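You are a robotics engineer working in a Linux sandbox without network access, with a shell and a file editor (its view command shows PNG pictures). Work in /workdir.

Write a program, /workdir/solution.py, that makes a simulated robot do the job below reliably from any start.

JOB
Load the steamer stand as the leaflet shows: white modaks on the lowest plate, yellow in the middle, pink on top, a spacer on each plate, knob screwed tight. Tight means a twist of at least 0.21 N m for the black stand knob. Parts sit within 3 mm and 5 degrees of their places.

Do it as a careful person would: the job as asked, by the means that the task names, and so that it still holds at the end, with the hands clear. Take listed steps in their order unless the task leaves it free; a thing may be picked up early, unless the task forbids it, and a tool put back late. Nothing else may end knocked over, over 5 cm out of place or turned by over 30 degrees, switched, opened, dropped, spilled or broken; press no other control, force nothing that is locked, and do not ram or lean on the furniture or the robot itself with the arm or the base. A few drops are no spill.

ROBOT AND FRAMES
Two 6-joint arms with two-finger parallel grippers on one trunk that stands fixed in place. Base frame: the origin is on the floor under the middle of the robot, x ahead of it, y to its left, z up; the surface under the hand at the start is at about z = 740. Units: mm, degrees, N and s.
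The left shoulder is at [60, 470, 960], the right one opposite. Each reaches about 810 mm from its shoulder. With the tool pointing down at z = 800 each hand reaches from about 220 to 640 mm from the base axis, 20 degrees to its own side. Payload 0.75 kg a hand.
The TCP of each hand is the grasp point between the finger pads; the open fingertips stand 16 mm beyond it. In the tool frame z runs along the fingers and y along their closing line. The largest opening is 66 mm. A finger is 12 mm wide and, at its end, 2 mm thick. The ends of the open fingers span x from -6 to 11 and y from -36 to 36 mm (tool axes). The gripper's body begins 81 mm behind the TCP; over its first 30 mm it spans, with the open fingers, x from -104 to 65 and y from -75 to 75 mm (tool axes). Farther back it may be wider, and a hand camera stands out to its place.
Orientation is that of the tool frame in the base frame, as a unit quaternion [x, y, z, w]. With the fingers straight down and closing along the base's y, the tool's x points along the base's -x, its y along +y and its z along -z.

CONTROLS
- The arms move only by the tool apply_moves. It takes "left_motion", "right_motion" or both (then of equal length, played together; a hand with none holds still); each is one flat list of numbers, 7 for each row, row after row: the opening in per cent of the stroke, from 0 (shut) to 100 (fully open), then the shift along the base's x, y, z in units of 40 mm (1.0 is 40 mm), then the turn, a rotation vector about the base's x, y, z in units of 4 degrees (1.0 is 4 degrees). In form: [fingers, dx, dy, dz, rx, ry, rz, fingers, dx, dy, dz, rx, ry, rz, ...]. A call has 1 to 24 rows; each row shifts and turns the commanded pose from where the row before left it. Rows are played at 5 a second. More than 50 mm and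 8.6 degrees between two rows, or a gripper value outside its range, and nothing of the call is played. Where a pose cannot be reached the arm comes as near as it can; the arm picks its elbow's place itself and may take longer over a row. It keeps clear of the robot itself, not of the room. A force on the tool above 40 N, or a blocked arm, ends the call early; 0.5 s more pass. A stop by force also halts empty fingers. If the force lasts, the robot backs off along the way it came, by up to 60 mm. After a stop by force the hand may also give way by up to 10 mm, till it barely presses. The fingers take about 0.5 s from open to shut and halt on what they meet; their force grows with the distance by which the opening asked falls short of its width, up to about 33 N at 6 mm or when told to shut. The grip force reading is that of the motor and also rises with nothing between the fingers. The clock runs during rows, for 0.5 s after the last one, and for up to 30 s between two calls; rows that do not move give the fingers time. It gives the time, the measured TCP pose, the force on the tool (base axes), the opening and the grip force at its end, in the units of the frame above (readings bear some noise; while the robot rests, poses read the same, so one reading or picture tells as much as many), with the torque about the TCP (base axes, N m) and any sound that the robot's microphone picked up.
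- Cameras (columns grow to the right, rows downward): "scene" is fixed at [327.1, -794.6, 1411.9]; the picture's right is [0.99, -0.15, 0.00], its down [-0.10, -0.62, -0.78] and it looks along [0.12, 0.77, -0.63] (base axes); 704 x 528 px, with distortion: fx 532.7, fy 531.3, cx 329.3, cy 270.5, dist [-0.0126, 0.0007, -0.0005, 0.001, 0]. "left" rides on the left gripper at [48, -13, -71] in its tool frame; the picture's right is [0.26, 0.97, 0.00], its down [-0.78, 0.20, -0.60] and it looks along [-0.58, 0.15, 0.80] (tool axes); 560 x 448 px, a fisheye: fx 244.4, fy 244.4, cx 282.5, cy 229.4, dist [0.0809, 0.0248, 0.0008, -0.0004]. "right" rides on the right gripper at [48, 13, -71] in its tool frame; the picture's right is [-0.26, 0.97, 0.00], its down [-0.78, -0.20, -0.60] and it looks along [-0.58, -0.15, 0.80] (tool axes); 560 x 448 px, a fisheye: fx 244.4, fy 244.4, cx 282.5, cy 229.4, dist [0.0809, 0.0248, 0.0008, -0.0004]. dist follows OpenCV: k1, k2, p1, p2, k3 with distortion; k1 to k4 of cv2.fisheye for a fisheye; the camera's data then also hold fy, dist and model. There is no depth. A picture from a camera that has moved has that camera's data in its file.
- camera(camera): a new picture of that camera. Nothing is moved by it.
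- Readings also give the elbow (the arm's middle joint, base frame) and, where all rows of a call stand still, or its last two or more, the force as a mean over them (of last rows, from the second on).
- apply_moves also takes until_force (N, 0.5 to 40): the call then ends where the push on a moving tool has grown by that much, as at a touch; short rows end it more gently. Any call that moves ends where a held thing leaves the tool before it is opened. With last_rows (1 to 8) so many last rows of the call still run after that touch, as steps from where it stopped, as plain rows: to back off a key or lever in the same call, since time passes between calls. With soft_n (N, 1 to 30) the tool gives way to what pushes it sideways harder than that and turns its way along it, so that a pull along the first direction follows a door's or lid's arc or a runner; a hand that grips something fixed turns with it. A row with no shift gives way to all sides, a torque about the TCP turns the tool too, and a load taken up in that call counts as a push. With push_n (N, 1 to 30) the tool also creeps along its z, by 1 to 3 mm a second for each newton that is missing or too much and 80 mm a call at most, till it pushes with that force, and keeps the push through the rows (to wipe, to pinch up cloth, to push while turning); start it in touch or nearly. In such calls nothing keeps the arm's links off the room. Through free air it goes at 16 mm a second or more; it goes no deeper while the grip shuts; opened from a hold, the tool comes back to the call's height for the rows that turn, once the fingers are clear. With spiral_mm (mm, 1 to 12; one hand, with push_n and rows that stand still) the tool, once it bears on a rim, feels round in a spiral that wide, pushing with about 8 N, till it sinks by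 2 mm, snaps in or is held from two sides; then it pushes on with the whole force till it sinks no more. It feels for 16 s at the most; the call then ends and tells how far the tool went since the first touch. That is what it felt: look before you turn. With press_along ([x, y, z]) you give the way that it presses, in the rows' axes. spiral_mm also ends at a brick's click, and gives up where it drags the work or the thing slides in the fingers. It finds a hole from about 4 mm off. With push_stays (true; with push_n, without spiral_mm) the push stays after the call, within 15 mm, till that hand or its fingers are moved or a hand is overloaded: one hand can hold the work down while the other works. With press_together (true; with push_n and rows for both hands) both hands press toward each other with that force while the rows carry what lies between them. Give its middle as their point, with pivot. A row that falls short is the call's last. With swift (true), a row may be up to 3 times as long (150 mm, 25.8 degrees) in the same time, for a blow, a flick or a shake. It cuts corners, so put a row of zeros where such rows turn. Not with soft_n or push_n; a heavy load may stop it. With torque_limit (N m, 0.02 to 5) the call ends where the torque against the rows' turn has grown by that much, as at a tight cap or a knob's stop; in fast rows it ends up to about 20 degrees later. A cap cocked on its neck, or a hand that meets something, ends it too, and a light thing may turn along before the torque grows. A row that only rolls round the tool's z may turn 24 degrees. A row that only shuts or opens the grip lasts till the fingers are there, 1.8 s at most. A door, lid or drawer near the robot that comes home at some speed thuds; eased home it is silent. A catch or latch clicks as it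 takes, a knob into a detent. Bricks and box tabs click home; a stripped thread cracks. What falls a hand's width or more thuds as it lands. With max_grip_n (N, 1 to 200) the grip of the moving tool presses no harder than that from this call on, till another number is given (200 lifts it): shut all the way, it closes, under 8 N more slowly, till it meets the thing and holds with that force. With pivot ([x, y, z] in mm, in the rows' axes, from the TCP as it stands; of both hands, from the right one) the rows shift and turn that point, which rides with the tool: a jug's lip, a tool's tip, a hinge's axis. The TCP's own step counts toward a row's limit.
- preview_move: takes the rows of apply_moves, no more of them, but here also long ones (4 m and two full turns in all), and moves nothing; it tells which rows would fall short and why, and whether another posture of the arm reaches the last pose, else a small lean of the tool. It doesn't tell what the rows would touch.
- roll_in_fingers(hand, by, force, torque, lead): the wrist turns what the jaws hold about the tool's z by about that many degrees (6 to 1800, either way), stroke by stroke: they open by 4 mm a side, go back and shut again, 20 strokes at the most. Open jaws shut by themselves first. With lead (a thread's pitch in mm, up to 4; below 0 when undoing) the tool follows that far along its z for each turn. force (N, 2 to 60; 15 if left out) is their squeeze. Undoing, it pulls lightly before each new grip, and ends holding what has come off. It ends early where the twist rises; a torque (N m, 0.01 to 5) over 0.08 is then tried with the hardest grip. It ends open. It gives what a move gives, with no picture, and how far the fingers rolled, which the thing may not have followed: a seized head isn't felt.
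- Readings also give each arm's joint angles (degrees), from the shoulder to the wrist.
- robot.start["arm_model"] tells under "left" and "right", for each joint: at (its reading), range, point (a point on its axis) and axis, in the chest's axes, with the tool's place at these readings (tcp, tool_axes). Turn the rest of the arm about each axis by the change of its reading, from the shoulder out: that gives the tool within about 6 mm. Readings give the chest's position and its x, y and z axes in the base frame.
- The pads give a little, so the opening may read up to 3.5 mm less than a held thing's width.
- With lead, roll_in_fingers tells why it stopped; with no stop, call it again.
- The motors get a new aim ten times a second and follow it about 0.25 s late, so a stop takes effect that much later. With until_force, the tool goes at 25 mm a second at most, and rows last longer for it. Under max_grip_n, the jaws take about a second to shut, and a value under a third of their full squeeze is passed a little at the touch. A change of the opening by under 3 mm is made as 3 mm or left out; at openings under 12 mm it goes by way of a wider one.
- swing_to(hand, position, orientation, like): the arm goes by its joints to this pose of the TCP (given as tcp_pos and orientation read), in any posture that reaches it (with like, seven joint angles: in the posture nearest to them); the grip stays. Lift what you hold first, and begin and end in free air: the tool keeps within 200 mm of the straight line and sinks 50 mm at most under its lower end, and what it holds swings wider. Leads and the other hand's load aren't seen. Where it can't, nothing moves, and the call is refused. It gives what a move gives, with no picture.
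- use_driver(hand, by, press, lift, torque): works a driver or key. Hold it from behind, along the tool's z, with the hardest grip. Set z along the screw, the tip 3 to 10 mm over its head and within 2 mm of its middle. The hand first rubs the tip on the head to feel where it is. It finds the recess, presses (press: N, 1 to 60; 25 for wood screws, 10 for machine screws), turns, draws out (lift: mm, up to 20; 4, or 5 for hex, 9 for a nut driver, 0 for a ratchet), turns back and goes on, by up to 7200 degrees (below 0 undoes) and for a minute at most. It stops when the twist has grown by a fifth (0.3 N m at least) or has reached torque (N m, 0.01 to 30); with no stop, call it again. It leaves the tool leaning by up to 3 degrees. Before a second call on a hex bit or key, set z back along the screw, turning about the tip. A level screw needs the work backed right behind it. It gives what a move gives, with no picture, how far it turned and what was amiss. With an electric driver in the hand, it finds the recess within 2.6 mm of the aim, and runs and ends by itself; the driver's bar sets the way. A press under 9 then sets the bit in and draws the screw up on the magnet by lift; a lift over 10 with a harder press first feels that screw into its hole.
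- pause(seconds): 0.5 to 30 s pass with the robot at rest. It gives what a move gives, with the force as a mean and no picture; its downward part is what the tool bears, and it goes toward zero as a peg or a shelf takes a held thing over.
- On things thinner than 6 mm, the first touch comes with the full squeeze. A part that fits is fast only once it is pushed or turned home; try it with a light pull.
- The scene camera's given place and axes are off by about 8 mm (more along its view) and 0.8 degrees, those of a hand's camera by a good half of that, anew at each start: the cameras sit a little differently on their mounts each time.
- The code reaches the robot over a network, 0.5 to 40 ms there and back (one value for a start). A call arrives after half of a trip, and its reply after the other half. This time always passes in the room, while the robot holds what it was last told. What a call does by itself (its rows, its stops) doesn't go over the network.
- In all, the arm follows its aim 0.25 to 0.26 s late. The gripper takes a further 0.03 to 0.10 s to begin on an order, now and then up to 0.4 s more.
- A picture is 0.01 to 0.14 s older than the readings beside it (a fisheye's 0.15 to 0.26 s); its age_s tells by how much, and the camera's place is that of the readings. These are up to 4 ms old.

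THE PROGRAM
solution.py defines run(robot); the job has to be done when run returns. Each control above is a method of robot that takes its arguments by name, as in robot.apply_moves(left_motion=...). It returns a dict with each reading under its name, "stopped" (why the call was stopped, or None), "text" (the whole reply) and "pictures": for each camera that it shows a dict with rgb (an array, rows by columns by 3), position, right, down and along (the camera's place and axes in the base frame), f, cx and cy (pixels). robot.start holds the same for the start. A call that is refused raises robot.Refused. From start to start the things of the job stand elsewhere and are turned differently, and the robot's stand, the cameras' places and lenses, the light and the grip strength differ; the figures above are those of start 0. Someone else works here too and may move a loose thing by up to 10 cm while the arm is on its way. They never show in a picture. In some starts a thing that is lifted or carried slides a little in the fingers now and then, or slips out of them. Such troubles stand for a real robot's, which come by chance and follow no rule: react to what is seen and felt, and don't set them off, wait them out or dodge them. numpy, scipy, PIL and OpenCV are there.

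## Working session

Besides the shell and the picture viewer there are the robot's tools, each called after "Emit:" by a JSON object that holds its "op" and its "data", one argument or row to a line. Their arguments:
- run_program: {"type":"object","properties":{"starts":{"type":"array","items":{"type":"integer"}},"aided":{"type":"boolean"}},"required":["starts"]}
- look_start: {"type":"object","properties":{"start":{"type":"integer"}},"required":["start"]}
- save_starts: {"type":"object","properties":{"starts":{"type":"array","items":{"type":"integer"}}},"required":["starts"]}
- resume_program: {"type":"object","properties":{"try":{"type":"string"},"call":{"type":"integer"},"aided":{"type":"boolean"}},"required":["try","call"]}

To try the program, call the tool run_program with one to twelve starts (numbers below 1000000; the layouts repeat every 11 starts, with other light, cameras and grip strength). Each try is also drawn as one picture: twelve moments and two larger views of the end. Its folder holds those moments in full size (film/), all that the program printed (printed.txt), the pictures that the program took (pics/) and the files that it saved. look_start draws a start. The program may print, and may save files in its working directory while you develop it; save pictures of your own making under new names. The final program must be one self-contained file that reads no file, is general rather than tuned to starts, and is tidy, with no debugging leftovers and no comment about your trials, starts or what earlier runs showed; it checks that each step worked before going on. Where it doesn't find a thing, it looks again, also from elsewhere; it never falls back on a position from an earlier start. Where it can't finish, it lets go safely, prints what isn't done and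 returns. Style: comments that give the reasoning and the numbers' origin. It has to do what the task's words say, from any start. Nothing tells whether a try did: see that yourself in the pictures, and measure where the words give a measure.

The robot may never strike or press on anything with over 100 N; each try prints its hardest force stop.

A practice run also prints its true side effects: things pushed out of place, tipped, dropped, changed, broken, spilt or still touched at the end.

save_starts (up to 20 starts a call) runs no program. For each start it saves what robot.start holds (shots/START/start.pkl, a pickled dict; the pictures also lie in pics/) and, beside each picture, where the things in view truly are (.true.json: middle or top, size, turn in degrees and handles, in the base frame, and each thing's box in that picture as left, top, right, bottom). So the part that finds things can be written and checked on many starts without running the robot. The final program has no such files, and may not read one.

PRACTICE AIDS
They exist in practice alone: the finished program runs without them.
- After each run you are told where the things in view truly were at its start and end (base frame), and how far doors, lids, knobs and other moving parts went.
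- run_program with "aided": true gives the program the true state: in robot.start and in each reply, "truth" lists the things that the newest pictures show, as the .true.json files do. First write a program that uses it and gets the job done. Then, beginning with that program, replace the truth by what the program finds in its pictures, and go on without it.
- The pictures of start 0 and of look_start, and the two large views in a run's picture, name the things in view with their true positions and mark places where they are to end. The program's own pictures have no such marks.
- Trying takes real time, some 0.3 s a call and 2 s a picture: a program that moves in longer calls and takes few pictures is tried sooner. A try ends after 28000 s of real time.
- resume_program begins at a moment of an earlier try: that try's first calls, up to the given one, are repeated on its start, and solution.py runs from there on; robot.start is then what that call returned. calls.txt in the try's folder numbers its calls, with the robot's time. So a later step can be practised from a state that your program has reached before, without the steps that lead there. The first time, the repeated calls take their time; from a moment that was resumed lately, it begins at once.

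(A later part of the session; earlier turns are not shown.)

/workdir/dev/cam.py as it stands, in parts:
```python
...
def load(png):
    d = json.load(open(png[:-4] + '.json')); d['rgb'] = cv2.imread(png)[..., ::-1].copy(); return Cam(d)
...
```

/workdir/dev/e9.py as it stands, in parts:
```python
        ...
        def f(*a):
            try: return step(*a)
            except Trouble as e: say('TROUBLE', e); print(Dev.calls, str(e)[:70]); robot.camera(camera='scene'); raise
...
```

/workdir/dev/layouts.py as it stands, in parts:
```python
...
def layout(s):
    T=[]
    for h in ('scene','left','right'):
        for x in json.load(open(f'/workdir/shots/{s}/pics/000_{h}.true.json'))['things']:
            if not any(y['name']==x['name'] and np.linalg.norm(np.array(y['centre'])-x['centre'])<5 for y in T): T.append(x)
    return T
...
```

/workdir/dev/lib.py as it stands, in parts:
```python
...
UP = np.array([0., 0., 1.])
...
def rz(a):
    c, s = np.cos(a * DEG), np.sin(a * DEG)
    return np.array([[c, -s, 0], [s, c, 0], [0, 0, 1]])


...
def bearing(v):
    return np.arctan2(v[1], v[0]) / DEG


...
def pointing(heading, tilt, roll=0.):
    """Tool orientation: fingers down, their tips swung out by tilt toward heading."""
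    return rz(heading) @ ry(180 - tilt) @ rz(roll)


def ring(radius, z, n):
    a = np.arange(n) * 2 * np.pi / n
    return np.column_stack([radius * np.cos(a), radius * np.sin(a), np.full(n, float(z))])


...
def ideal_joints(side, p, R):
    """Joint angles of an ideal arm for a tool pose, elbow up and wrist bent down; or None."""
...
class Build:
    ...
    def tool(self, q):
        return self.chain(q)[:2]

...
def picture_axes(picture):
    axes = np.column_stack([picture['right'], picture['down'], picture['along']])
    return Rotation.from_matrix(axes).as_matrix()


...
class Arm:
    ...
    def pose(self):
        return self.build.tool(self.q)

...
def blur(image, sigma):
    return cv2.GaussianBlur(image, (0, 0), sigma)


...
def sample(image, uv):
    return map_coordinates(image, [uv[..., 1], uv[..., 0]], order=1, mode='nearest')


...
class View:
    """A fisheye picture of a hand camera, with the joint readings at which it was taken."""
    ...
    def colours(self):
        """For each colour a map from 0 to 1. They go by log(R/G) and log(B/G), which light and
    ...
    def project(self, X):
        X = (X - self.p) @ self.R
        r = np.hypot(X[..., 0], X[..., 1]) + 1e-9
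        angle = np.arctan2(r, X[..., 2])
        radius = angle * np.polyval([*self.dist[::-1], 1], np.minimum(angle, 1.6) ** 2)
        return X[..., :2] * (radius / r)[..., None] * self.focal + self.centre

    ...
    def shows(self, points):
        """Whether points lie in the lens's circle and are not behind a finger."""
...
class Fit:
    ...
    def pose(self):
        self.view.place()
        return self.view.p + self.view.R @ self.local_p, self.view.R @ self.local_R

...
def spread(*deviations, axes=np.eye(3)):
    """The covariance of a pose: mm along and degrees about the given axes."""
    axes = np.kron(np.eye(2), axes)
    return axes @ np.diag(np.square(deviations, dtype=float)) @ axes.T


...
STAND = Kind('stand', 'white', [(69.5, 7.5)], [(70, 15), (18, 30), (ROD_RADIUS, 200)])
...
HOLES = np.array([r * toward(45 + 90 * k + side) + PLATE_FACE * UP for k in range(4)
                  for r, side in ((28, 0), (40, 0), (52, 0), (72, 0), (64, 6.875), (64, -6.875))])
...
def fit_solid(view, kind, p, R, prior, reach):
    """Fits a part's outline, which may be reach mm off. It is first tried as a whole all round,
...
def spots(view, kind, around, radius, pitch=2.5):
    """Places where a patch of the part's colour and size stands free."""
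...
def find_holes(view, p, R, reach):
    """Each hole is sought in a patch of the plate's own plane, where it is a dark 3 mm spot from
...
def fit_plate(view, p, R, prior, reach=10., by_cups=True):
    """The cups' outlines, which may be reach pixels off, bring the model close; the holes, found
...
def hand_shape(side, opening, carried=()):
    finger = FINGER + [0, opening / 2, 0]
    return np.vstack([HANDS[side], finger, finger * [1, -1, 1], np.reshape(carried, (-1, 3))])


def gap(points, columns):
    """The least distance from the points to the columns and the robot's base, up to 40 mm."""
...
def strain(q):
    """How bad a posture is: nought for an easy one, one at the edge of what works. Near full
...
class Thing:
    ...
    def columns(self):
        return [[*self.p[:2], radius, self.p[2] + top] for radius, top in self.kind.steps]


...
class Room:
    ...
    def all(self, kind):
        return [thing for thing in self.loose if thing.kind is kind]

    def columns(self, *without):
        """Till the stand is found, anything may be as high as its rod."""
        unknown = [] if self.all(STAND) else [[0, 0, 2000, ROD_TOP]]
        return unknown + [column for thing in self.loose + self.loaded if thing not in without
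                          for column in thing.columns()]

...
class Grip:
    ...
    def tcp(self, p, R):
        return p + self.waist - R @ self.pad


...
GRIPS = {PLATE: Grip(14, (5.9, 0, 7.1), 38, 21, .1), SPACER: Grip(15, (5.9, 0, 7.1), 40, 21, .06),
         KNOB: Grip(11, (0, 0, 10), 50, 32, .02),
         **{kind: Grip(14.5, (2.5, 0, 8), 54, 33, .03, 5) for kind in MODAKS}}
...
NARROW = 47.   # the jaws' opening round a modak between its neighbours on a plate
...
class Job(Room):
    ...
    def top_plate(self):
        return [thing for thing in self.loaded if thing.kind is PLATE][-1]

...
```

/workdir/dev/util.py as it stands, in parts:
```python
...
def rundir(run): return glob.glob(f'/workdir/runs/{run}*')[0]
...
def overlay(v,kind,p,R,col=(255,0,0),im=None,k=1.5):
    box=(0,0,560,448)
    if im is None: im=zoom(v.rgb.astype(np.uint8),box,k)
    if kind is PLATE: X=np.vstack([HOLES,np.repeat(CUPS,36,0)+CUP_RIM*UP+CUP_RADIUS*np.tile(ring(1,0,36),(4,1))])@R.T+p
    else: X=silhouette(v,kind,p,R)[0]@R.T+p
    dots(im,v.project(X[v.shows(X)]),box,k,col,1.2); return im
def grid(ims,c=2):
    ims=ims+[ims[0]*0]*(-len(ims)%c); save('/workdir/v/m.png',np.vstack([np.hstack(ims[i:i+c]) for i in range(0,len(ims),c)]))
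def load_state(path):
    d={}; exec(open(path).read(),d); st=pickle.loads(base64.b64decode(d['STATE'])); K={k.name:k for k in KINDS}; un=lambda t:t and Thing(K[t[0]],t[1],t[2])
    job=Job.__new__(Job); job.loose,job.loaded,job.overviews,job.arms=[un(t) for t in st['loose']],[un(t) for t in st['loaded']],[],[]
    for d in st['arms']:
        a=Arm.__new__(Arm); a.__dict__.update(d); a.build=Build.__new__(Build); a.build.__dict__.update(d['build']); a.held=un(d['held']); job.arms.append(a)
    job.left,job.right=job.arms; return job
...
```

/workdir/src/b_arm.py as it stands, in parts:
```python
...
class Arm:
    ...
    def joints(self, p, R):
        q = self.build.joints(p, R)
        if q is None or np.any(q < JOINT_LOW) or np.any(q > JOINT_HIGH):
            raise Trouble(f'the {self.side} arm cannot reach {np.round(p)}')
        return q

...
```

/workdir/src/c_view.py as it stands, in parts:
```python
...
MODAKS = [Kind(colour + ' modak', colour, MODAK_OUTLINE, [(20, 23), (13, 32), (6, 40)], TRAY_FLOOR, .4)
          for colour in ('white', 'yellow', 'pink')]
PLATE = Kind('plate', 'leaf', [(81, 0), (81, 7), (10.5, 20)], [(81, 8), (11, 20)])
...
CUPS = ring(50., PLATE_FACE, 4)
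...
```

View /workdir/v/m.png

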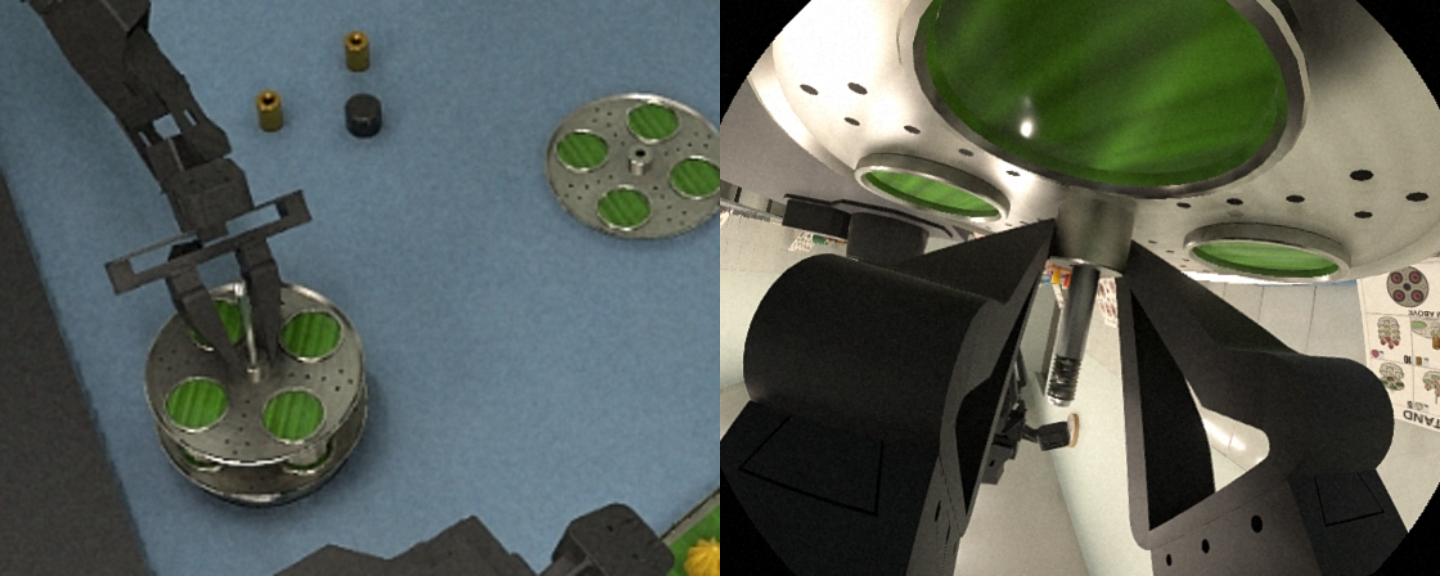

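```bash
cd /workdir && for r in runs/021_start* runs/025_start*; do echo -n "$r: "; awk '/check_hold<put_on_rod/{k=$4; l=$0} /  sink /{s=$0} /see_seated<put_on_rod|sight<thread|TROUBLE the .* sticks/{match(s,/\[[^]]*\] F/); printf "%s %s | ", substr(k,1,1), substr(s,index(s,"sink")+5,RSTART+RLENGTH-index(s,"sink")-7)}' $r/trace.txt; echo; done | cut -c1-250; cd dev; python3 - <<'E'
from util import *
for run in '025_start3','025_start7':
  L=pickle.load(open(f'/workdir/runs/{run}/log.pkl','rb')); b=load_state(f'/workdir/runs/{run}/state_5.py').left.build
  M=L['moves']
  for i,m in enumerate(M):
    if m[2].startswith('sink') and M[i+1][2].startswith('line<put') and M[i-1][2].startswith('line'): print(run,m[0],'from',b.tool(m[4])[0].round(1),'aim',b.tool(m[5][-1])[0].round(1),'got',b.tool(m[7])[0].round(1),(m[5][-1]-m[7]).round(1))
E
```

```text
runs/021_start0:  20.0 1.0 [ 0.5 -0.8 -3.6] |  10.3 [-0.2 -0.2 -5.3] |  10.7 [ 0.2 -0.5 -5.5] |  11.0 [-0.1  0.2 -5.1] |  11.4 [-0.1 -0.  -5.9] |  12.2 [ 0.1 -0.6 -7.7] | 
runs/021_start1:  8.4 [-0.4  0.3 -4.3] |  20.0 1.0 [ 0.8 -1.  -2.5] |  8.6 [ 0.1 -0.1 -4.5] |  12.2 [ 0.2 -0.1 -8.1] |  9.6 [ 0.1  0.7 -5.7] |  8.0 [-0.2 -0.1 -3.8] | 
runs/021_start2:  10.5 [ 0.2  0.2 -5.1] |  20.0 1.0 [ 1.  -1.  -3.2] | 
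runs/021_start3:  10.8 [ 0.   0.7 -5.5] |  10.9 [ 0.3  0.4 -5.5] | 
runs/021_start4:  10.5 [-0.1 -0.  -4.1] |  20.0 1.0 [ 0.7 -1.2 -2.7] | 
runs/021_start7:  8.2 [-0.  -0.2 -4. ] |  11.4 [-0.2  0.7 -6.5] |  7.8 [-0.9  0.7 -3.8] |  7.9 [-0.4  0.2 -4.3] | 
runs/025_start1: p 9.0 [-0.5 -0.1 -4.7] | s 20.0 1.0 [-0.2 -0.2 -4.2] | 
runs/025_start10: 
runs/025_start2: p 8.4 [-0.4 -0.2 -4.3] | s 7.8 [-0.1  0.3 -3.5] | 
runs/025_start3: p 10.7 [-0.1  0.  -4.3] | s 11.3 [-0.5  0.5 -6.3] | p 20.0 1.0 [ 0.  -1.5 -1.6] | p 11.2 [ 0.3  0.5 -4.7] | s 20.0 1.0 [ 1.1 -0.8 -3.5] | 
runs/025_start4: p 10.3 [-0.4  1.2 -5.7] | s 12.3 [-0.7  0.7 -6.7] | 
runs/025_start5: p 8.7 [-0.3 -0.  -4.2] | s 7.6 [ 0.1 -0.2 -3.6] | 
runs/025_start6: p 9.0 [-0.1  0.4 -4.5] | s 10.2 [ 0.  -0.1 -4.8] | 
runs/025_start7: p 9.5 [ 0.1 -0.1 -5.1] | s 20.0 1.0 [ 1.  -2.1 -3.2] | p 9.9 [ 0.1  0.  -5.7] | s 8.8 [ 0.1 -0.1 -5. ] | p 10.3 [ 0.  -0.3 -6.2] | s 11.5 [ 0.4 -0.1 -7.6] | 
runs/025_start8: 
runs/025_start9: p 10.4 [-0.1 -0.1 -5.6] | s 12.0 [ 0.  -0.1 -5.8] | p 10.5 [ 0.1  0.1 -5.3] | 
025_start3 116 from [307.7  -0.2 800.8] aim [305.4   2.3 790.1] got [307.6  -0.2 796.5] [-0.1  0.5 -0.   0.9 -0.1 -0.3]
025_start3 148 from [306.9  -1.3 821.7] aim [305.    1.2 810.4] got [306.4  -0.7 815.3] [-0.1  0.3  0.1  0.5 -0.4 -0.3]
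025_start3 321 from [308.3  -1.6 852.2] aim [306.6   0.2 841.1] got [308.6  -1.1 847.5] [-0.2  0.7 -0.2  0.4  0.2 -0.3]
025_start7 134 from [314.7  -8.7 797.5] aim [313.   -6.4 788. ] got [314.8  -8.8 792.4] [-0.   0.2  0.3  0.1 -0.2  0.2]
025_start7 291 from [316.   -7.9 850.4] aim [314.6  -6.4 840.5] got [316.1  -7.9 844.7] [-0.1  0.3  0.2  0.4 -0.1 -0.1]
025_start7 324 from [315.1  -8.9 871.5] aim [314.2  -7.7 862.7] got [315.2  -8.9 866.5] [-0.   0.2  0.2 -0.  -0.1 -0. ]
025_start7 513 from [317.5  -8.3 904.5] aim [316.7  -7.5 894.2] got [317.5  -8.6 898.3] [-0.   0.3  0.2  0.3 -0.   0. ]
025_start7 545 from [312.8  -9.2 925.7] aim [312.6  -8.4 914.2] got [313.2  -9.3 918. ] [-0.   0.3  0.2  0.2 -0.1 -0. ]
```

```bash
cd /workdir && tr_() { awk -F'[][ ]' -v a=$2 -v b=$3 '$2>=a && $2<=b' runs/025_start$1/trace.txt | grep -v "sight<\|check_hold<\|settle True\|see_plate<\|shut\|take" | cut -c1-${4:-150}; }; echo S1; tr_ 1 185 270; grep "map .*modak" runs/025_start{1,5,6}/trace.txt | grep white; echo S5; tr_ 5 150 200; echo S6; tr_ 6 140 265; cat dev/layouts.py | head -30
```

```text
S1
[185 479s]    see_seated<put_on_rod spacer [293.7   0.5 790.7] lean 0.2 d [-0.1  1.   0.7 -0.1 -0.2 -3.3] seen 1.00 share 0.62 fill 0.95 | est-true [-
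[187 486s] CHECKPOINT 4
[187 486s] fill white modak
[187 486s] carry_modak white modak [ 653.9 -316.1  745. ] h-18 t30 h144 t30 
[209 531s]    settle False 6 [ 0.6  0.7  0.6 -0.4 -0.6  0.7]
[213 538s]    see_modak<carry_modak white modak [341.1  18.2 774.3] lean 0.1 d [ 0.3  0.1 -0.1 -0.   0.1 22.9] seen 1.00 share 0.76 fill 1.00 | est-tr
[213 538s]  -> placed [-0.3  0.8 -0.1] True TRUE [-0.   0.7  0. ] tilt 0
[213 538s] carry_modak white modak [ 438.9 -318.4  745. ] h24 t0 h90 t0 
[234 582s]    settle False 6 [-0.9 -2.4 -1.  -0.1 -0.4  0.1]
[238 589s]    see_modak<carry_modak white modak [274.5  47.8 774.3] lean 0.4 d [-0.1 -0.5 -0.  -0.   0.1 20.9] seen 1.00 share 0.74 fill 0.99 | est-tr
[238 589s]  -> placed [-0.4 -0.8 -0. ] True TRUE [-0.1 -1.3  0. ] tilt 0
[238 589s] carry_modak white modak [ 440.  -464.4  745. ] h-24 t10 h-90 t10 
[258 633s]    see_modak<carry_modak white modak [312.6 -45.3 773.9] lean 0.5 d [-0.4  0.5  0.1  0.2 -0.  28.6] seen 1.00 share 0.60 fill 0.98 | est-tr
[258 633s]  -> placed [-0.7  1.   0.1] True TRUE [-1.2  0.8  0. ] tilt 0
[258 633s] TROUBLE no white modak is within reach
[259 633s] recover
[263 646s] search right
runs/025_start1/trace.txt:[58 172s] map white modak 5 [ 440. -464.] [ 655. -387.] [ 812. -306.] [ 439. -318.] [ 654. -316.]
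runs/025_start5/trace.txt:[44 116s] map white modak 4 [ 695. -274.] [ 704. -203.] [ 491. -178.] [ 474. -320.]
runs/025_start6/trace.txt:[55 156s] map white modak 4 [ 487. -432.] [ 695. -279.] [ 698. -350.] [ 479. -289.]
S5
[151 376s]    see_seated<put_on_rod spacer [276.6  50.8 790.3] lean 0.0 d [-0.6 -0.3  0.3 -0.   0.   3.2] seen 1.00 share 0.81 fill 0.97 | est-true [0
[153 384s] CHECKPOINT 4
[153 384s] fill white modak
[153 384s] carry_modak white modak [ 492.7 -177.3  745. ] h72 t40 h132 t40 
[177 429s]    see_modak<carry_modak white modak [323.5  69.1 775.9] lean 0.5 d [ 0.3 -0.5 -0.3 -0.   0.2 -1. ] seen 1.00 share 0.74 fill 1.00 | est-tr
[177 429s]  -> placed [-1.   0.9 -0.3] True TRUE [-0.9  1.3  0. ] tilt 0
[177 429s] carry_modak white modak [ 474.1 -320.   745. ] h36 t10 h-90 t10 
[197 473s]    see_modak<carry_modak white modak [292.6   3.7 775.6] lean 1.3 d [-0.  -0.2  0.2  0.4  0.5 17.6] seen 1.00 share 0.68 fill 1.00 | est-tr
[197 473s]  -> placed [1.2 0.2 0.2] True TRUE [ 1. -0.  0.] tilt 0
[197 473s] TROUBLE no white modak is within reach
[198 473s] recover
S6
[148 394s]    sink 9.0 [ 0.3 -0.1 -9.3] F [1.2, -3.0, -1.3]
[149 398s]    sink 14.0 0.6 [ -0.1  -0.6 -12.6] F [-0.8, -0.7, -1.2]
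[153 408s]    sink 10.2 [ 0.  -0.1 -4.8] F [-0.1, -1.5, -0.6]
[156 413s]    see_seated<put_on_rod spacer [293.    1.2 790.8] lean 0.1 d [-0.1 -0.2  0.8 -0.   0.   3.6] seen 1.00 share 0.64 fill 0.96 | est-true [ 
[158 420s] CHECKPOINT 4
[158 420s] fill white modak
[158 420s] carry_modak white modak [ 694.9 -278.7  745. ] h-6 t40 h138 t40 
[179 466s]    see_modak<carry_modak white modak [340.2  19.6 774. ] lean 0.0 d [ 0.2 -0.3 -0.   0.   0.2  9.7] seen 1.00 share 0.69 fill 1.00 | est-tr
[179 466s]  -> placed [-0.7  0.7 -0. ] True TRUE [0.4 1.6 0. ] tilt 0
[179 466s] carry_modak white modak [ 487.4 -431.6  745. ] h0 t0 h90 t0 
[199 512s]    see_modak<carry_modak white modak [275.6  51.1 774.1] lean 0.1 d [ 0.1  0.2  0.1 -0.1  0.  23.7] seen 1.00 share 0.69 fill 1.00 | est-tr
[199 512s]  -> placed [-1.6  1.6  0.1] True TRUE [-0.9  2.2  0. ] tilt 0
[199 512s] carry_modak white modak [275.6  51.1 774.1] h90 t0 h90 t0 
[220 551s]    settle False 6 [-0.9 -1.4 -1.8  0.1  0.1  0.5]
[224 558s]    see_modak<carry_modak white modak [275.9  51.1 774.3] lean 0.1 d [-0.   0.4  0.3 -0.1 -0.1 21.9] seen 1.00 share 0.71 fill 1.00 | est-tr
[224 558s]  -> placed [-1.6  1.7  0.2] True TRUE [-1.8  1.7  0. ] tilt 0
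[224 558s] carry_modak white modak [275.9  51.1 774.3] h90 t0 h90 t0 
[243 592s]    see_modak<carry_modak white modak [275.4  49.6 774.3] lean 0.2 d [-0.3  0.3  0.2 -0.1  0.  21.3] seen 1.00 share 0.70 fill 0.99 | est-tr
[243 592s]  -> placed [-0.6  0.7  0.2] True TRUE [-0.9  1.3  0. ] tilt 0
[243 592s] carry_modak white modak [ 478.9 -289.3  745. ] h36 t10 h-96 t10 
[263 635s]    see_modak<carry_modak white modak [309.7 -44.5 774. ] lean 0.3 d [ 0.7  0.   0.   0.2  0.5 22. ] seen 1.00 share 0.59 fill 0.99 | est-tr
[263 635s]  -> placed [-0.7  0.1  0. ] True TRUE [-1.2  1.6  0. ] tilt 0
[263 635s] TROUBLE no white modak is within reach
[264 635s] recover
import json, numpy as np, cv2
def layout(s):
    T=[]
    for h in ('scene','left','right'):
        for x in json.load(open(f'/workdir/shots/{s}/pics/000_{h}.true.json'))['things']:
            if not any(y['name']==x['name'] and np.linalg.norm(np.array(y['centre'])-x['centre'])<5 for y in T): T.append(x)
    return T
if __name__=='__main__':
    tiles=[]
    for s in range(11):
        T=layout(s); im=np.full((400,560,3),60,np.uint8); P=lambda c:(int(280-c[1]*.45),int(400-(c[0]-20)*.45))
        cv2.line(im,P((190,-600)),P((190,600)),(120,120,120))
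        for y in (470,-470): cv2.circle(im,P((60,y)),int(555*.45),(90,90,90))
        for x in T:
            n=x['name']; col={'steamer plate':(0,200,0),'steamer stand foot':(255,200,200),'brass spacer':(0,160,220),'white modak':(255,255,255),'yellow modak':(0,255,255),'pink modak':(180,100,255)}.get(n,(0,0,255))
            cv2.circle(im,P(x['centre']),int(x['size'][0]/2*.45),col,1 if 'steamer' in n else -1)
        cv2.putText(im,str(s),(5,20),0,.7,(255,255,255)); tiles.append(im)
        st=[x['centre'][:2] for x in T if 'foot' in x['name']][0]
        print(s,st,'R %.0f L %.0f'%(np.hypot(st[0]-60,st[1]+470),np.hypot(st[0]-60,st[1]-470)),[(x['centre'][:2],round(np.hypot(x['centre'][0]-60,x['centre'][1]-470))) for x in T if 'plate' in x['name']],[x['name'] for x in T if 'knob' in x['name']])
    tiles.append(tiles[0]*0); cv2.imwrite('/workdir/v/m.png',np.vstack([np.hstack(tiles[i:i+3]) for i in range(0,12,3)]))
```

```bash
cd /workdir/dev && cat > t47.py <<'E'
from util import *
def table(job,kind,p,without,opening):
    arm=job.right; plate=job.top_plate(); without=without+[t for t in job.loaded if t.kind is PLATE or t.p[2]<plate.p[2]]
    shape,cols=hand_shape('right',opening),job.columns(*without); out=[]
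    for tilt in (-10,0,10,20,30,40,50):
        best=[]
        for h in range(0,360,3):
            R=pointing(h,tilt); t=GRIPS[kind].tcp(p,R); s=max(strain(arm.build.joints(t+z*UP,R)) for z in (0,48)); g=gap(shape@R.T+t,cols) if s<4 else 0
            best.append((s+(max(0,16-g)/12)**2,h,s,g))
        c,h,s,g=min(best); out.append('%d:%.2f(h%d s%.1f g%.0f)'%(tilt,c,h,s,g) if c<4 else '%d:-'%tilt)
    return ' '.join(out)
if __name__=='__main__':
  for s in 1,5,6:
    job=load_state(f'/workdir/runs/025_start{s}/state_4.py'); P=job.top_plate(); print(s,P.p,bearing(P.R[:,0]),job.right.build.x[:9])
    for c in CUPS: print('  cup',(P.p+P.R@c)[:2].round(),table(job,MODAKS[0],P.p+P.R@c,[],NARROW))
    for t in job.all(MODAKS[0]):
        if 600<t.p[0]<800: print('  up',t.p[:2].round(),table(job,MODAKS[0],t.p,[t],54))
E
python3 t47.py
```

```text
1 [293.86   0.14 769.97] -68.46943261248094 [-0.29 -0.59  0.07  0.68  1.39  0.6   2.25 -0.07 -2.95]
  cup [312. -46.] -10:0.00(h267 s0.0 g17) 0:0.13(h273 s0.0 g12) 10:0.24(h66 s0.0 g10) 20:0.11(h165 s0.0 g12) 30:0.03(h165 s0.0 g14) 40:0.00(h96 s0.0 g23) 50:0.00(h90 s0.0 g21)
  cup [340.  19.] -10:0.23(h336 s0.2 g15) 0:0.22(h354 s0.1 g13) 10:0.38(h156 s0.2 g11) 20:0.21(h150 s0.2 g13) 30:0.13(h144 s0.1 g13) 40:0.10(h141 s0.0 g12) 50:0.12(h141 s0.0 g12)
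  cup [276.  47.] -10:0.70(h168 s0.0 g6) 0:0.36(h90 s0.1 g10) 10:0.75(h342 s0.1 g6) 20:1.42(h84 s0.0 g2) 30:1.90(h114 s0.0 g-1) 40:1.85(h114 s0.0 g-0) 50:1.41(h126 s0.0 g2)
  cup [247. -18.] -10:1.76(h15 s0.0 g0) 0:1.17(h3 s0.0 g3) 10:1.65(h168 s0.0 g1) 20:1.51(h174 s0.0 g1) 30:1.97(h183 s0.0 g-1) 40:2.16(h183 s0.0 g-2) 50:1.72(h183 s0.2 g1)
  up [ 655. -387.] -10:0.15(h219 s0.1 g14) 0:1.80(h177 s1.8 g14) 10:0.13(h6 s0.1 g14) 20:0.02(h45 s0.0 g14) 30:0.12(h354 s0.0 g12) 40:0.51(h81 s0.3 g10) 50:0.68(h348 s0.2 g8)
  up [ 654. -316.] -10:0.36(h174 s0.3 g14) 0:- 10:0.47(h6 s0.4 g14) 20:0.01(h354 s0.0 g15) 30:0.00(h333 s0.0 g17) 40:0.01(h345 s0.0 g15) 50:0.23(h351 s0.1 g12)
5 [277.38  50.71 769.66] -158.7175370331229 [ 0.36 -0.04 -0.16 -0.19 -1.08  0.12 -1.97  1.21 -0.96]
  cup [231.  33.] -10:1.70(h3 s0.0 g0) 0:2.99(h0 s0.0 g-5) 10:1.96(h180 s0.0 g-1) 20:1.49(h174 s0.0 g1) 30:2.18(h177 s0.1 g-1) 40:2.90(h177 s0.5 g-3) 50:3.56(h150 s0.0 g-7)
  cup [296.   4.] -10:0.04(h270 s0.0 g14) 0:0.14(h273 s0.0 g12) 10:0.22(h159 s0.0 g10) 20:0.06(h162 s0.0 g13) 30:0.04(h162 s0.0 g14) 40:0.00(h105 s0.0 g17) 50:0.00(h102 s0.0 g17)
  cup [324.  69.] -10:1.96(h219 s0.2 g-0) 0:3.39(h234 s2.5 g5) 10:1.89(h54 s0.2 g0) 20:1.43(h48 s0.0 g2) 30:0.69(h135 s0.3 g9) 40:0.32(h132 s0.1 g10) 50:0.19(h132 s0.0 g11)
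  cup [259.  97.] -10:2.70(h312 s0.8 g-1) 0:- 10:2.94(h15 s0.8 g-2) 20:2.03(h126 s0.1 g-1) 30:1.98(h129 s0.0 g-1) 40:2.01(h114 s0.0 g-1) 50:1.26(h126 s0.0 g3)
  up [ 695. -274.] -10:- 0:- 10:- 20:2.05(h18 s1.8 g10) 30:0.21(h0 s0.2 g13) 40:0.02(h354 s0.0 g14) 50:0.57(h351 s0.0 g7)
  up [ 704. -203.] -10:- 0:- 10:- 20:- 30:2.31(h18 s1.6 g6) 40:0.52(h3 s0.3 g11) 50:0.88(h0 s0.1 g5)
6 [293.09   1.81 770.05] -69.73233390933031 [-0.61  0.44 -0.47 -1.92  0.53  3.2  -1.96 -1.09 -2.54]
  cup [310. -45.] -10:0.00(h267 s0.0 g16) 0:0.12(h270 s0.0 g12) 10:0.24(h156 s0.0 g10) 20:0.07(h162 s0.0 g13) 30:0.04(h165 s0.0 g14) 40:0.00(h96 s0.0 g23) 50:0.00(h90 s0.0 g19)
  cup [340.  19.] -10:0.28(h333 s0.2 g13) 0:0.25(h354 s0.2 g13) 10:0.50(h153 s0.2 g10) 20:0.28(h147 s0.1 g12) 30:0.14(h144 s0.1 g13) 40:0.10(h141 s0.0 g13) 50:0.11(h138 s0.0 g12)
  cup [276.  49.] -10:0.71(h168 s0.1 g6) 0:0.40(h90 s0.2 g10) 10:0.77(h342 s0.1 g6) 20:1.52(h138 s0.0 g1) 30:1.91(h108 s0.0 g-1) 40:1.93(h108 s0.0 g-1) 50:1.48(h111 s0.0 g1)
  cup [246. -15.] -10:1.72(h15 s0.0 g0) 0:1.13(h3 s0.0 g3) 10:1.54(h180 s0.0 g1) 20:1.64(h171 s0.0 g1) 30:1.98(h183 s0.0 g-1) 40:2.04(h183 s0.0 g-1) 50:1.68(h180 s0.2 g1)
  up [ 695. -279.] -10:- 0:- 10:- 20:1.73(h12 s1.6 g12) 30:0.12(h3 s0.1 g14) 40:0.00(h351 s0.0 g17) 50:0.23(h354 s0.1 g11)
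  up [ 698. -350.] -10:- 0:- 10:- 20:0.59(h6 s0.6 g14) 30:0.02(h3 s0.0 g14) 40:0.25(h354 s0.1 g11) 50:0.62(h348 s0.1 g7)
```

```bash
cd /workdir && tr_() { awk -F'[][ ]' -v a=$2 -v b=$3 '$2>=a && $2<=b' runs/025_start$1/trace.txt | cut -c1-${4:-175}; }; echo S4;  tr_ 4 158 166;  tr_ 4 195 202; echo S5; tr_ 5 44 60; tr_ 5 72 92; grep -h "sight<bring_stand\|-> locate_rod" runs/025_start{1,6,9}/trace.txt | cut -c1-150
```

```text
S4
[158 398s]    shut 32.4 3.7 q [ 17.  57.  60. -15.  34.  28.]
[160 401s]    check_hold<take white modak [ 697.6 -314.8  790.1] lean 1.8 d [-0.5 -0.1 -0.5  0.1  1.4  0.9] seen 0.80 share 0.68 fill 0.72 hold [ 8.2 -0.1 21.2] | est-true [-0
[163 410s]    check_hold<carry_modak white modak [344.6  11.6 822.3] lean 2.1 d [-0.2 -0.2  0.7  1.   1.5  1.1] seen 0.81 share 0.52 fill 0.87 hold [ 7.9  0.2 20.7] | est-true
[163 410s]    see_plate<carry_modak plate [299.8  -2.2 769.9] lean 0.1 d [ 0.4  0.5 -0.6  0.  -0.2  0.1] holes 13 | est-true [-0.4  0.7 -0.1] tilt 0
[165 414s]    check_hold<carry_modak white modak [345.4  14.1 779.4] lean 0.9 d [ 0.2 -0.1 -0.3 -0.7 -0.6 -0.4] seen 0.80 share 0.62 fill 0.89 hold [ 8.2  0.2 20.8] | est-true
[165 414s]    see_plate<carry_modak plate NO FIT [299.8  -2.2 769.9] | est-true [-0.4  0.7 -0.1] tilt 0
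[165 414s]    see_plate<carry_modak plate NO FIT [299.8  -2.2 769.9] | est-true [-0.4  0.7 -0.1] tilt 0
[165 414s] TROUBLE the plate is not where it was
[166 414s] recover
[196 488s]    check_hold<take white modak [ 697.9 -311.6  786.9] lean 1.1 d [ 0.4 -0.  -0.2  0.3  0.5  1.2] seen 0.77 share 0.62 fill 0.79 hold [ 9.6 -0.1 21.8] | est-true [-0
[199 498s]    check_hold<carry_modak white modak [344.9  14.4 820.2] lean 1.6 d [-0.4  0.3  0.2  0.8  1.2  0.5] seen 0.81 share 0.67 fill 0.89 hold [ 9.1 -0.  21.9] | est-true
[199 498s]    see_plate<carry_modak plate [299.9  -2.3 770. ] lean 0.3 d [ 0.1 -0.1  0.1 -0.1 -0.1  0. ] holes 12 | est-true [-0.3  0.6 -0. ] tilt 0
[201 501s]    check_hold<carry_modak white modak [348.  15. 780.] lean 1.4 d [ 0.3 -0.2 -0.3 -1.  -1.  -0.4] seen 0.81 share 0.70 fill 0.90 hold [ 9.5 -0.1 21.9] | est-true [-
[201 501s]    see_plate<carry_modak plate NO FIT [299.9  -2.3 770. ] | est-true [-0.3  0.6 -0. ] tilt 0
[201 501s]    see_plate<carry_modak plate NO FIT [299.9  -2.3 770. ] | est-true [-0.3  0.6 -0. ] tilt 0
[201 501s] TROUBLE the plate is not where it was
[202 501s] recover
S5
[44 116s] map plate 3 [512. 246.] [736. 228.] [770. 469.]
[44 116s] map stand 1 [454.  34.]
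[44 116s] map spacer 3 [373. 381.] [526. 530.] [534. 378.]
[44 116s] map knob 1 [453. 410.]
[44 116s] map white modak 4 [ 695. -274.] [ 704. -203.] [ 491. -178.] [ 474. -320.]
[44 116s] map yellow modak 4 [ 688. -345.] [ 546. -329.] [ 635. -196.] [ 626. -267.]
[44 116s] map pink modak 4 [ 563. -186.] [ 555. -258.] [ 483. -249.] [ 618. -339.]
[44 116s] gauge 0.43 [ 0.7 -3.3  0. ]
[44 116s] chi [0.3 0.3 0.8 1.2] 3 [True, True]
[44 116s] CHECKPOINT 1
[44 116s] bring_stand
[47 130s]    sight<bring_stand stand [454.3  40.5 741. ] lean 0.9 d [0.7 6.7 1.  0.8 0.4 3. ] seen 0.70 share 0.47 fill 1.00 | est-true [0.9 5.5 1. ] tilt 0
[50 137s]    shut 7.5 33.2 q [ 43.  51.  75.  75.  32. -99.]
[58 156s]    sight<bring_stand stand [301.8  -0.1 742.7] lean 1.5 d [ 0.9  2.7  2.7  0.7 -0.   4. ] seen 0.70 share 0.47 fill 0.97 | est-true [1.1 8.  2.7] tilt 0
[60 163s] CHECKPOINT 2
[60 163s] thread plate 
[60 163s] locate_rod h-145 t52
[72 184s] recover
[76 197s] search left
[85 218s] thread plate 
[85 218s] locate_rod h-145 t52
[88 226s]    rod -0.14 at -68
[90 230s]    rod 0.13 at -48
[92 233s]    rod 0.50 at -28
[92 233s]  -> locate_rod [277.4  50.4 740. ]
[92 233s] take left plate [512.5 246.1 740. ] h46 t52
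[78 228s]    sight<bring_stand stand [ 578.2 -141.3  741. ] lean 0.1 d [ 0.2 -0.2  1.   0.  -0.1  1.9] seen 0.67 share 0.88 fill 1.00 | est-true [-1.5
[89 262s]    sight<bring_stand stand [295.    1.9 739.5] lean 1.1 d [ 1.5  3.  -0.5  0.7  0.9  1.8] seen 0.67 share 0.70 fill 0.92 | est-true [ 1.1  2
[98 282s]  -> locate_rod [293.9  -0.4 740. ]
[140 371s]  -> locate_rod [293.8  -0.1 740. ]
[163 425s]  -> locate_rod [293.9  -0.5 740. ]
[78 216s]    sight<bring_stand stand [ 650.8 -125.4  741.2] lean 0.2 d [-1.4  0.8  1.2  0.  -0.1  0.2] seen 0.67 share 0.84 fill 1.00 | est-true [-0. 
[90 251s]    sight<bring_stand stand [292.9   1.1 740.9] lean 0.3 d [-0.2  0.6  0.9  0.3  0.   1. ] seen 0.67 share 0.47 fill 0.89 | est-true [ 0.2 -0
[98 271s]  -> locate_rod [293.3   0.5 740. ]
[130 348s]  -> locate_rod [293.1   1.4 740. ]
[62 193s]    sight<bring_stand stand [621.2 -88.6 741. ] lean 0.1 d [-0.3 -0.4  1.   0.  -0.1  2.6] seen 0.69 share 0.89 fill 1.00 | est-true [-1.2 -1
[71 221s]    sight<bring_stand stand [317.5  -8.2 739.4] lean 0.6 d [ 1.2  1.  -0.6  0.4  0.5  1. ] seen 0.66 share 0.64 fill 0.96 | est-true [ 0.5  0
[79 240s]  -> locate_rod [316.3 -10.1 740. ]
[109 305s]  -> locate_rod [316.2  -7.5 740. ]
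[238 593s]  -> locate_rod [315.9 -11.7 740. ]
[270 671s]  -> locate_rod [316.1  -7.  740. ]
```

```bash
cd /workdir/dev; python3 - <<'E'
from util import *
for run in '025_start3','025_start7':
  L=pickle.load(open(f'/workdir/runs/{run}/log.pkl','rb')); b=load_state(f'/workdir/runs/{run}/state_5.py').right.build
  for m in L['moves']:
    if m[2].startswith('line<bring'): print(run,m[0],m[6],'from',b.tool(m[4])[0].round(1),'aim',b.tool(m[5][-1])[0].round(1),'got',b.tool(m[7])[0].round(1),(m[5][-1]-m[7]).round(1))
E
cat /workdir/shots/0/pics/000_scene.true.json | python3 -c "
import json,sys
for t in json.load(sys.stdin)['things']:
    if 'modak' not in t['name']: print({k:v for k,v in t.items() if k not in('box',)})" | cut -c1-250 | head -12
```

```text
025_start3 76 7 from [ 577.3 -129.   854. ] aim [ 579.5 -126.4  802. ] got [ 579.3 -125.9  804.4] [-0.1  0.3 -0.1  0.4  0.1 -0.1]
025_start3 77 8 from [ 579.3 -125.9  804.4] aim [600.  -80.8 802. ] got [599.9 -81.5 803. ] [ 0.1  0.1 -0.   0.3 -0.3 -0.3]
025_start3 80 41 from [600.1 -81.6 802.7] aim [310.1 -10.  802. ] got [335.9 -22.2 803.5] [ 2.8  0.1  0.2 -0.9  0.7  0.1]
025_start3 81 12 from [335.9 -22.2 803.5] aim [284.2   2.2 802. ] got [306.6  -7.2 803. ] [ 2.5  0.   0.2 -0.3  0.4 -0.1]
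025_start3 83 7 from [305.4  -5.3 803.3] aim [308.4 -57.2 852. ] got [308.9 -55.9 853.6] [-0.1  0.1 -0.  -0.8 -0.   0.2]
025_start7 60 7 from [524.1 -12.2 855.3] aim [525.9 -11.3 802. ] got [526.3 -11.3 803.7] [ 0.   0.2 -0.1 -0.1  0.1  0.4]
025_start7 61 8 from [526.3 -11.3 803.7] aim [537.3  37.3 802. ] got [536.7  37.8 803.8] [ 0.   0.   0.3  0.5 -0.6 -0.5]
025_start7 64 34 from [536.2  38.1 803.7] aim [310.1 -10.  802. ] got [331.3 -18.7 802.8] [ 2.2 -0.1  0.4 -0.5  0.7 -0. ]
025_start7 65 10 from [331.3 -18.7 802.8] aim [288.7  -1.3 802. ] got [316.2 -14.  802.8] [ 3.   0.2 -0.  -0.8  0.9  0.7]
025_start7 66 9 from [316.2 -14.  802.8] aim [282.6   2.7 802. ] got [315.6 -13.  802.8] [ 3.7  0.1  0.1 -0.1  0.7 -0.3]
025_start7 68 7 from [314.2 -12.4 802.1] aim [316.4 -63.  852. ] got [315.9 -62.8 852.2] [ 0.  -0.  -0.1 -0.3 -0.3  0.2]
{'name': 'steamer stand foot', 'centre': [551.0, -63.0, 840.0], 'size': [140.0, 140.0, 200.0], 'yaw': -96.0, 'tilt': 0, 'foot_top_z': [740.0, 940.0]}
{'name': 'steamer plate', 'centre': [435.0, 147.0, 750.0], 'size': [162.0, 162.0, 20.0], 'yaw': -78.0, 'tilt': 0, 'foot_top_z': [740.0, 760.0]}
{'name': 'brass spacer', 'centre': [369.0, 281.0, 756.0], 'size': [22.0, 21.0, 32.0], 'yaw': -13.0, 'tilt': 0, 'foot_top_z': [740.0, 772.0]}
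{'name': 'steamer plate', 'centre': [692.0, 129.0, 750.0], 'size': [162.0, 162.0, 20.0], 'yaw': -85.0, 'tilt': 0, 'foot_top_z': [740.0, 760.0]}
{'name': 'brass spacer', 'centre': [506.0, 394.0, 756.0], 'size': [22.0, 21.0, 32.0], 'yaw': 106.0, 'tilt': 0, 'foot_top_z': [740.0, 772.0]}
{'name': 'steamer plate', 'centre': [681.0, 376.0, 750.0], 'size': [162.0, 162.0, 20.0], 'yaw': 145.0, 'tilt': 0, 'foot_top_z': [740.0, 760.0]}
{'name': 'brass spacer', 'centre': [302.0, 220.0, 756.0], 'size': [22.0, 21.0, 32.0], 'yaw': 136.0, 'tilt': 0, 'foot_top_z': [740.0, 772.0]}
```

View /workdir/runs/025_start7/film/11_1853s.png

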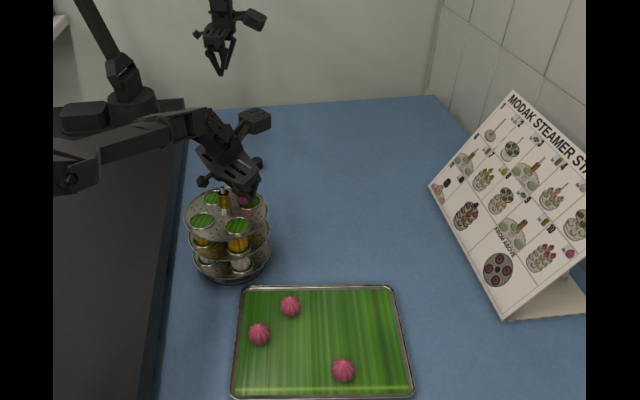

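```bash
cd /workdir/dev; python3 - <<'E'
from util import *
from layouts import layout
print([t['centre'] for t in layout(8) if 'foot' in t['name']])
def pics(run): return sorted((f for f in glob.glob(rundir(run)+'/pics/*.png') if 'scene' not in f),key=lambda f:int(f.split('/')[-1].split('_')[0]))
def bycall(run,call):
    # k-th hand picture, by counting the trace is not possible: use calls.txt
    return None
for r in '025_start2','025_start4','025_start8': print(r,len(pics(r)),[f.split('/')[-1] for f in pics(r)[-3:]], [f.split('/')[-1] for f in glob.glob(rundir(r)+'/pics/*scene.png')])
E
ls ../runs/025_start8/pics | tr '\n' ' ' | cut -c1-900
```

```text
[[621.0, -119.0, 840.0]]
025_start2 79 ['305_left.png', '308_left.png', '311_left.png'] ['000_scene.png', '312_scene.png']
025_start4 83 ['321_right.png', '324_right.png', '327_right.png'] ['000_scene.png', '241_scene.png', '202_scene.png']
025_start8 34 ['090_right.png', '092_right.png', '095_right.png'] ['000_scene.png', '052_scene.png']
000_left.json 000_left.png 000_right.json 000_right.png 000_scene.json 000_scene.png 007_left.json 007_left.png 010_left.json 010_left.png 013_left.json 013_left.png 015_left.json 015_left.png 019_right.json 019_right.png 022_right.json 022_right.png 024_right.json 024_right.png 027_right.json 027_right.png 034_right.json 034_right.png 036_right.json 036_right.png 039_right.json 039_right.png 041_right.json 041_right.png 044_right.json 044_right.png 046_right.json 046_right.png 049_right.json 049_right.png 051_right.json 051_right.png 052_scene.json 052_scene.png 054_left.json 054_left.png 057_left.json 057_left.png 059_left.json 059_left.png 062_left.json 062_left.png 066_right.json 066_right.png 069_right.json 069_right.png 071_right.json 071_right.png 074_right.json 074_right.png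 078_right.json 078_right.png 080_right.json 080_right.png 083_right.json 083_right.png 085_right.json 085_
```

```bash
cd /workdir/dev; python3 - <<'E'
from util import *
R='/workdir/runs/025_start'
fs=[R+'8/pics/022_right.png',R+'8/pics/024_right.png',R+'8/pics/027_right.png',R+'8/pics/013_left.png',R+'2/pics/311_left.png',R+'4/pics/201_right.png']
grid([cv2.imread(f)[...,::-1] for f in fs],3)
E
```

```text
(no output)
```

View /workdir/v/m.png

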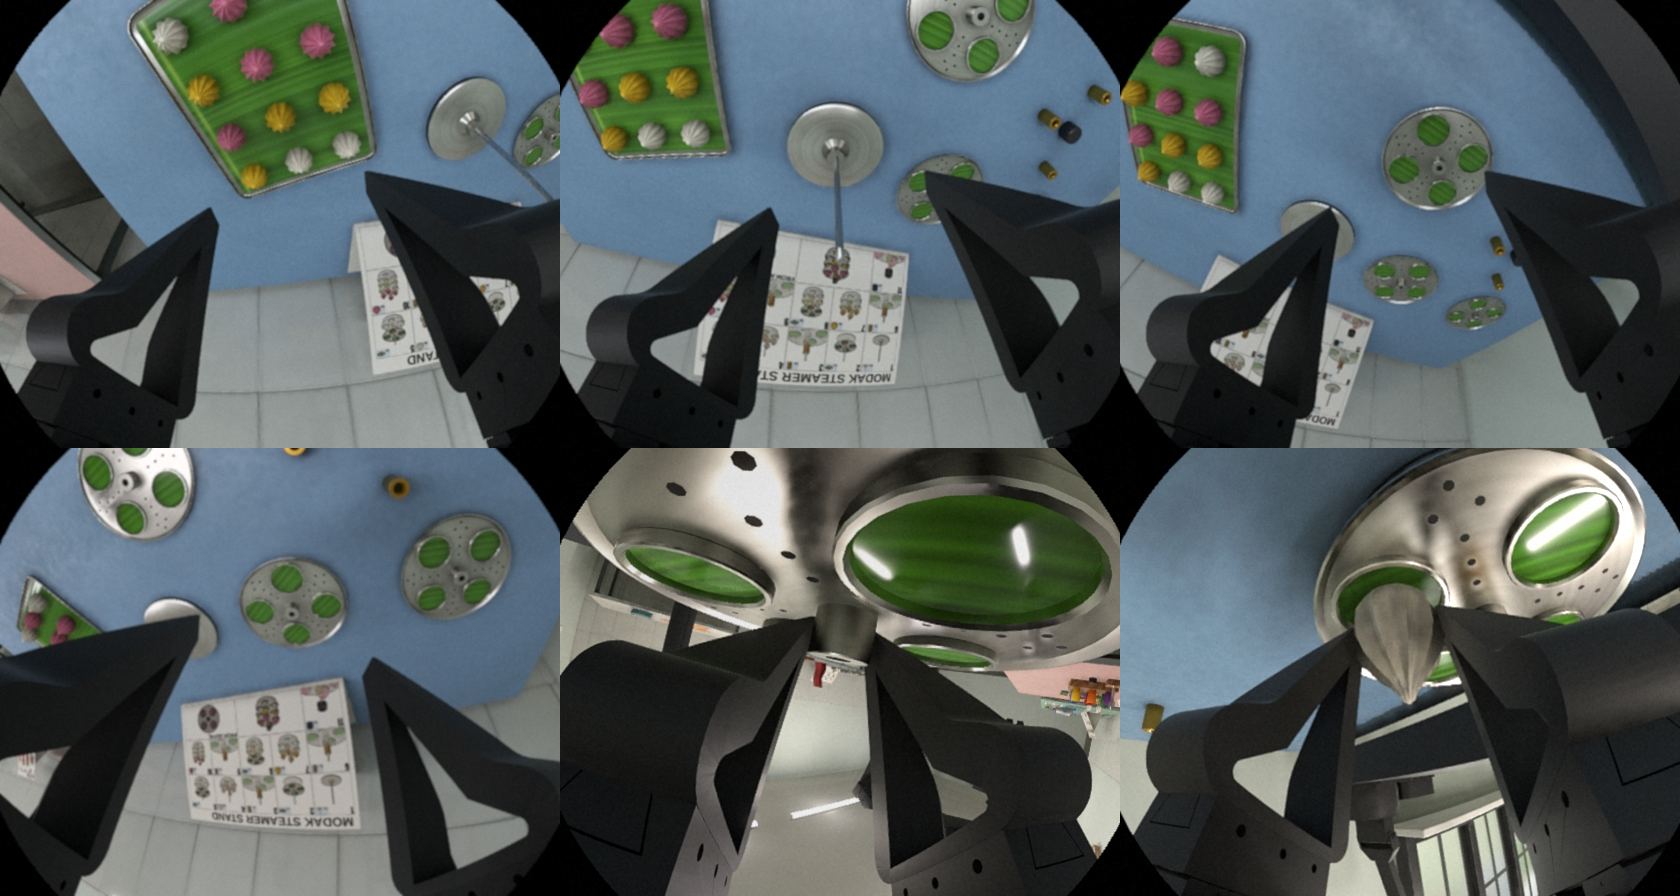

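```bash
cd /workdir/dev; cat >> util.py <<'E'
def jsonview(run,name,state,opening):
    d=rundir(run); pic=json.load(open(f'{d}/pics/{name}.json')); pic={k:(np.array(v) if isinstance(v,list) else v) for k,v in pic.items()}; pic['rgb']=cv2.imread(f'{d}/pics/{name}.png')[...,::-1].copy(); pic.setdefault('f',pic.get('fx'))
    job=load_state(f'{d}/state_{state}.py'); side=name.split('_')[1]; b=getattr(job,side).build
    R=picture_axes(pic)@b.lens_R.T; q=ideal_joints(side,pic['position']-R@b.lens_p,R); v=View(pic,b,q,opening); v.job=job; return v
E
cat > t48.py <<'E'
from util import *
v=jsonview('025_start8','024_right',1,66); p=np.array([621,-119,740.])
for vv in v,jsonview('025_start8','022_right',1,66):
    rgb=blur(vv.rgb,.7); red,blue=(np.log((rgb[...,k]+4)/(rgb[...,1]+4)) for k in (0,2))
    for name,X in ('stand',p+ring(50,8,30)),('table',p+ring(90,0,30)):
        uv=vv.project(X); print(name,[np.percentile(sample(c,uv),[10,50,90]) for c in (red,blue,red-blue,vv.colours['white'],vv.colours['table'])])
    print(spots(vv,STAND,vv.p,400)); f=fit_solid(vv,STAND,p,np.eye(3),spread(10,10,1,.1,.1,.1),14); print(f and (f.pose()[0],f.seen,f.share,f.free,f.fill))
import lib
for v,p,R in ((jsonview('025_start4','201_right',4,32),None,None),(jsonview('025_start2','311_left',5,21),1,1)):
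    if p is None: P=v.job.top_plate(); p,R=np.array([299.9,-2.3,770]),P.R; Rs=[R]
    else: p=np.array([303.4,3.9,965.6]); Rs=[rz(a) for a in range(0,90,1)]
    def n(R): return len(find_holes(v,p,R,5))
    R=max(Rs,key=n); print('yaw',bearing(R[:,0]),'shown',v.shows(HOLES@R.T+p).sum(),'found',n(R))
    for way in (5,False),(12,False),(12,True):
        f=fit_plate(v,p,R,spread(1.5,1.5,1.5,.7,.7,1.5),*way); print(way,f and (f.holes,f.pose()[0]))
    ims=globals().setdefault('ims',[]); ims.append(overlay(v,PLATE,p,R))
grid(ims)
E
python3 t48.py
```

```text
stand [array([-0.06, -0.04, -0.01]), array([-0.08, -0.07, -0.05]), array([0.02, 0.03, 0.05]), array([0.7 , 0.78, 0.88]), array([0., 0., 0.])]
table [array([-0.25, -0.24, -0.23]), array([0.18, 0.19, 0.2 ]), array([-0.45, -0.44, -0.42]), array([0., 0., 0.]), array([1., 1., 1.])]
[array([ 622.13, -126.39,  740.  ])]
(array([ 618.89, -124.97,  740.06]), np.float64(1.000001), np.float64(0.7968742031257969), np.float64(1.0), np.float64(0.7666493418528294))
stand [array([-0.07, -0.05, -0.02]), array([-0.08, -0.07, -0.06]), array([-0.  ,  0.02,  0.05]), array([0.61, 0.73, 0.85]), array([0.  , 0.  , 0.02])]
table [array([-0.26, -0.25, -0.23]), array([0.18, 0.18, 0.2 ]), array([-0.45, -0.44, -0.42]), array([0., 0., 0.]), array([1., 1., 1.])]
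[array([ 618.9, -125.7,  740. ])]
(array([ 616.08, -125.28,  739.76]), np.float64(1.000001), np.float64(0.7968742031257969), np.float64(1.0), np.float64(0.7210451886438975))
yaw 20.310267304939664 shown 11 found 6
(5, False) (np.int64(3), array([298.76,  -2.57, 768.32]))
(12, False) (np.int64(1), array([299.  ,  -2.67, 768.96]))
(12, True) (np.int64(4), array([299.86,  -1.9 , 769.98]))
yaw 21.0 shown 15 found 9
(5, False) (np.int64(4), array([302.93,   3.84, 965.96]))
(12, False) (np.int64(4), array([302.93,   3.84, 965.96]))
(12, True) (np.int64(1), array([300.54,   5.2 , 965.08]))
```

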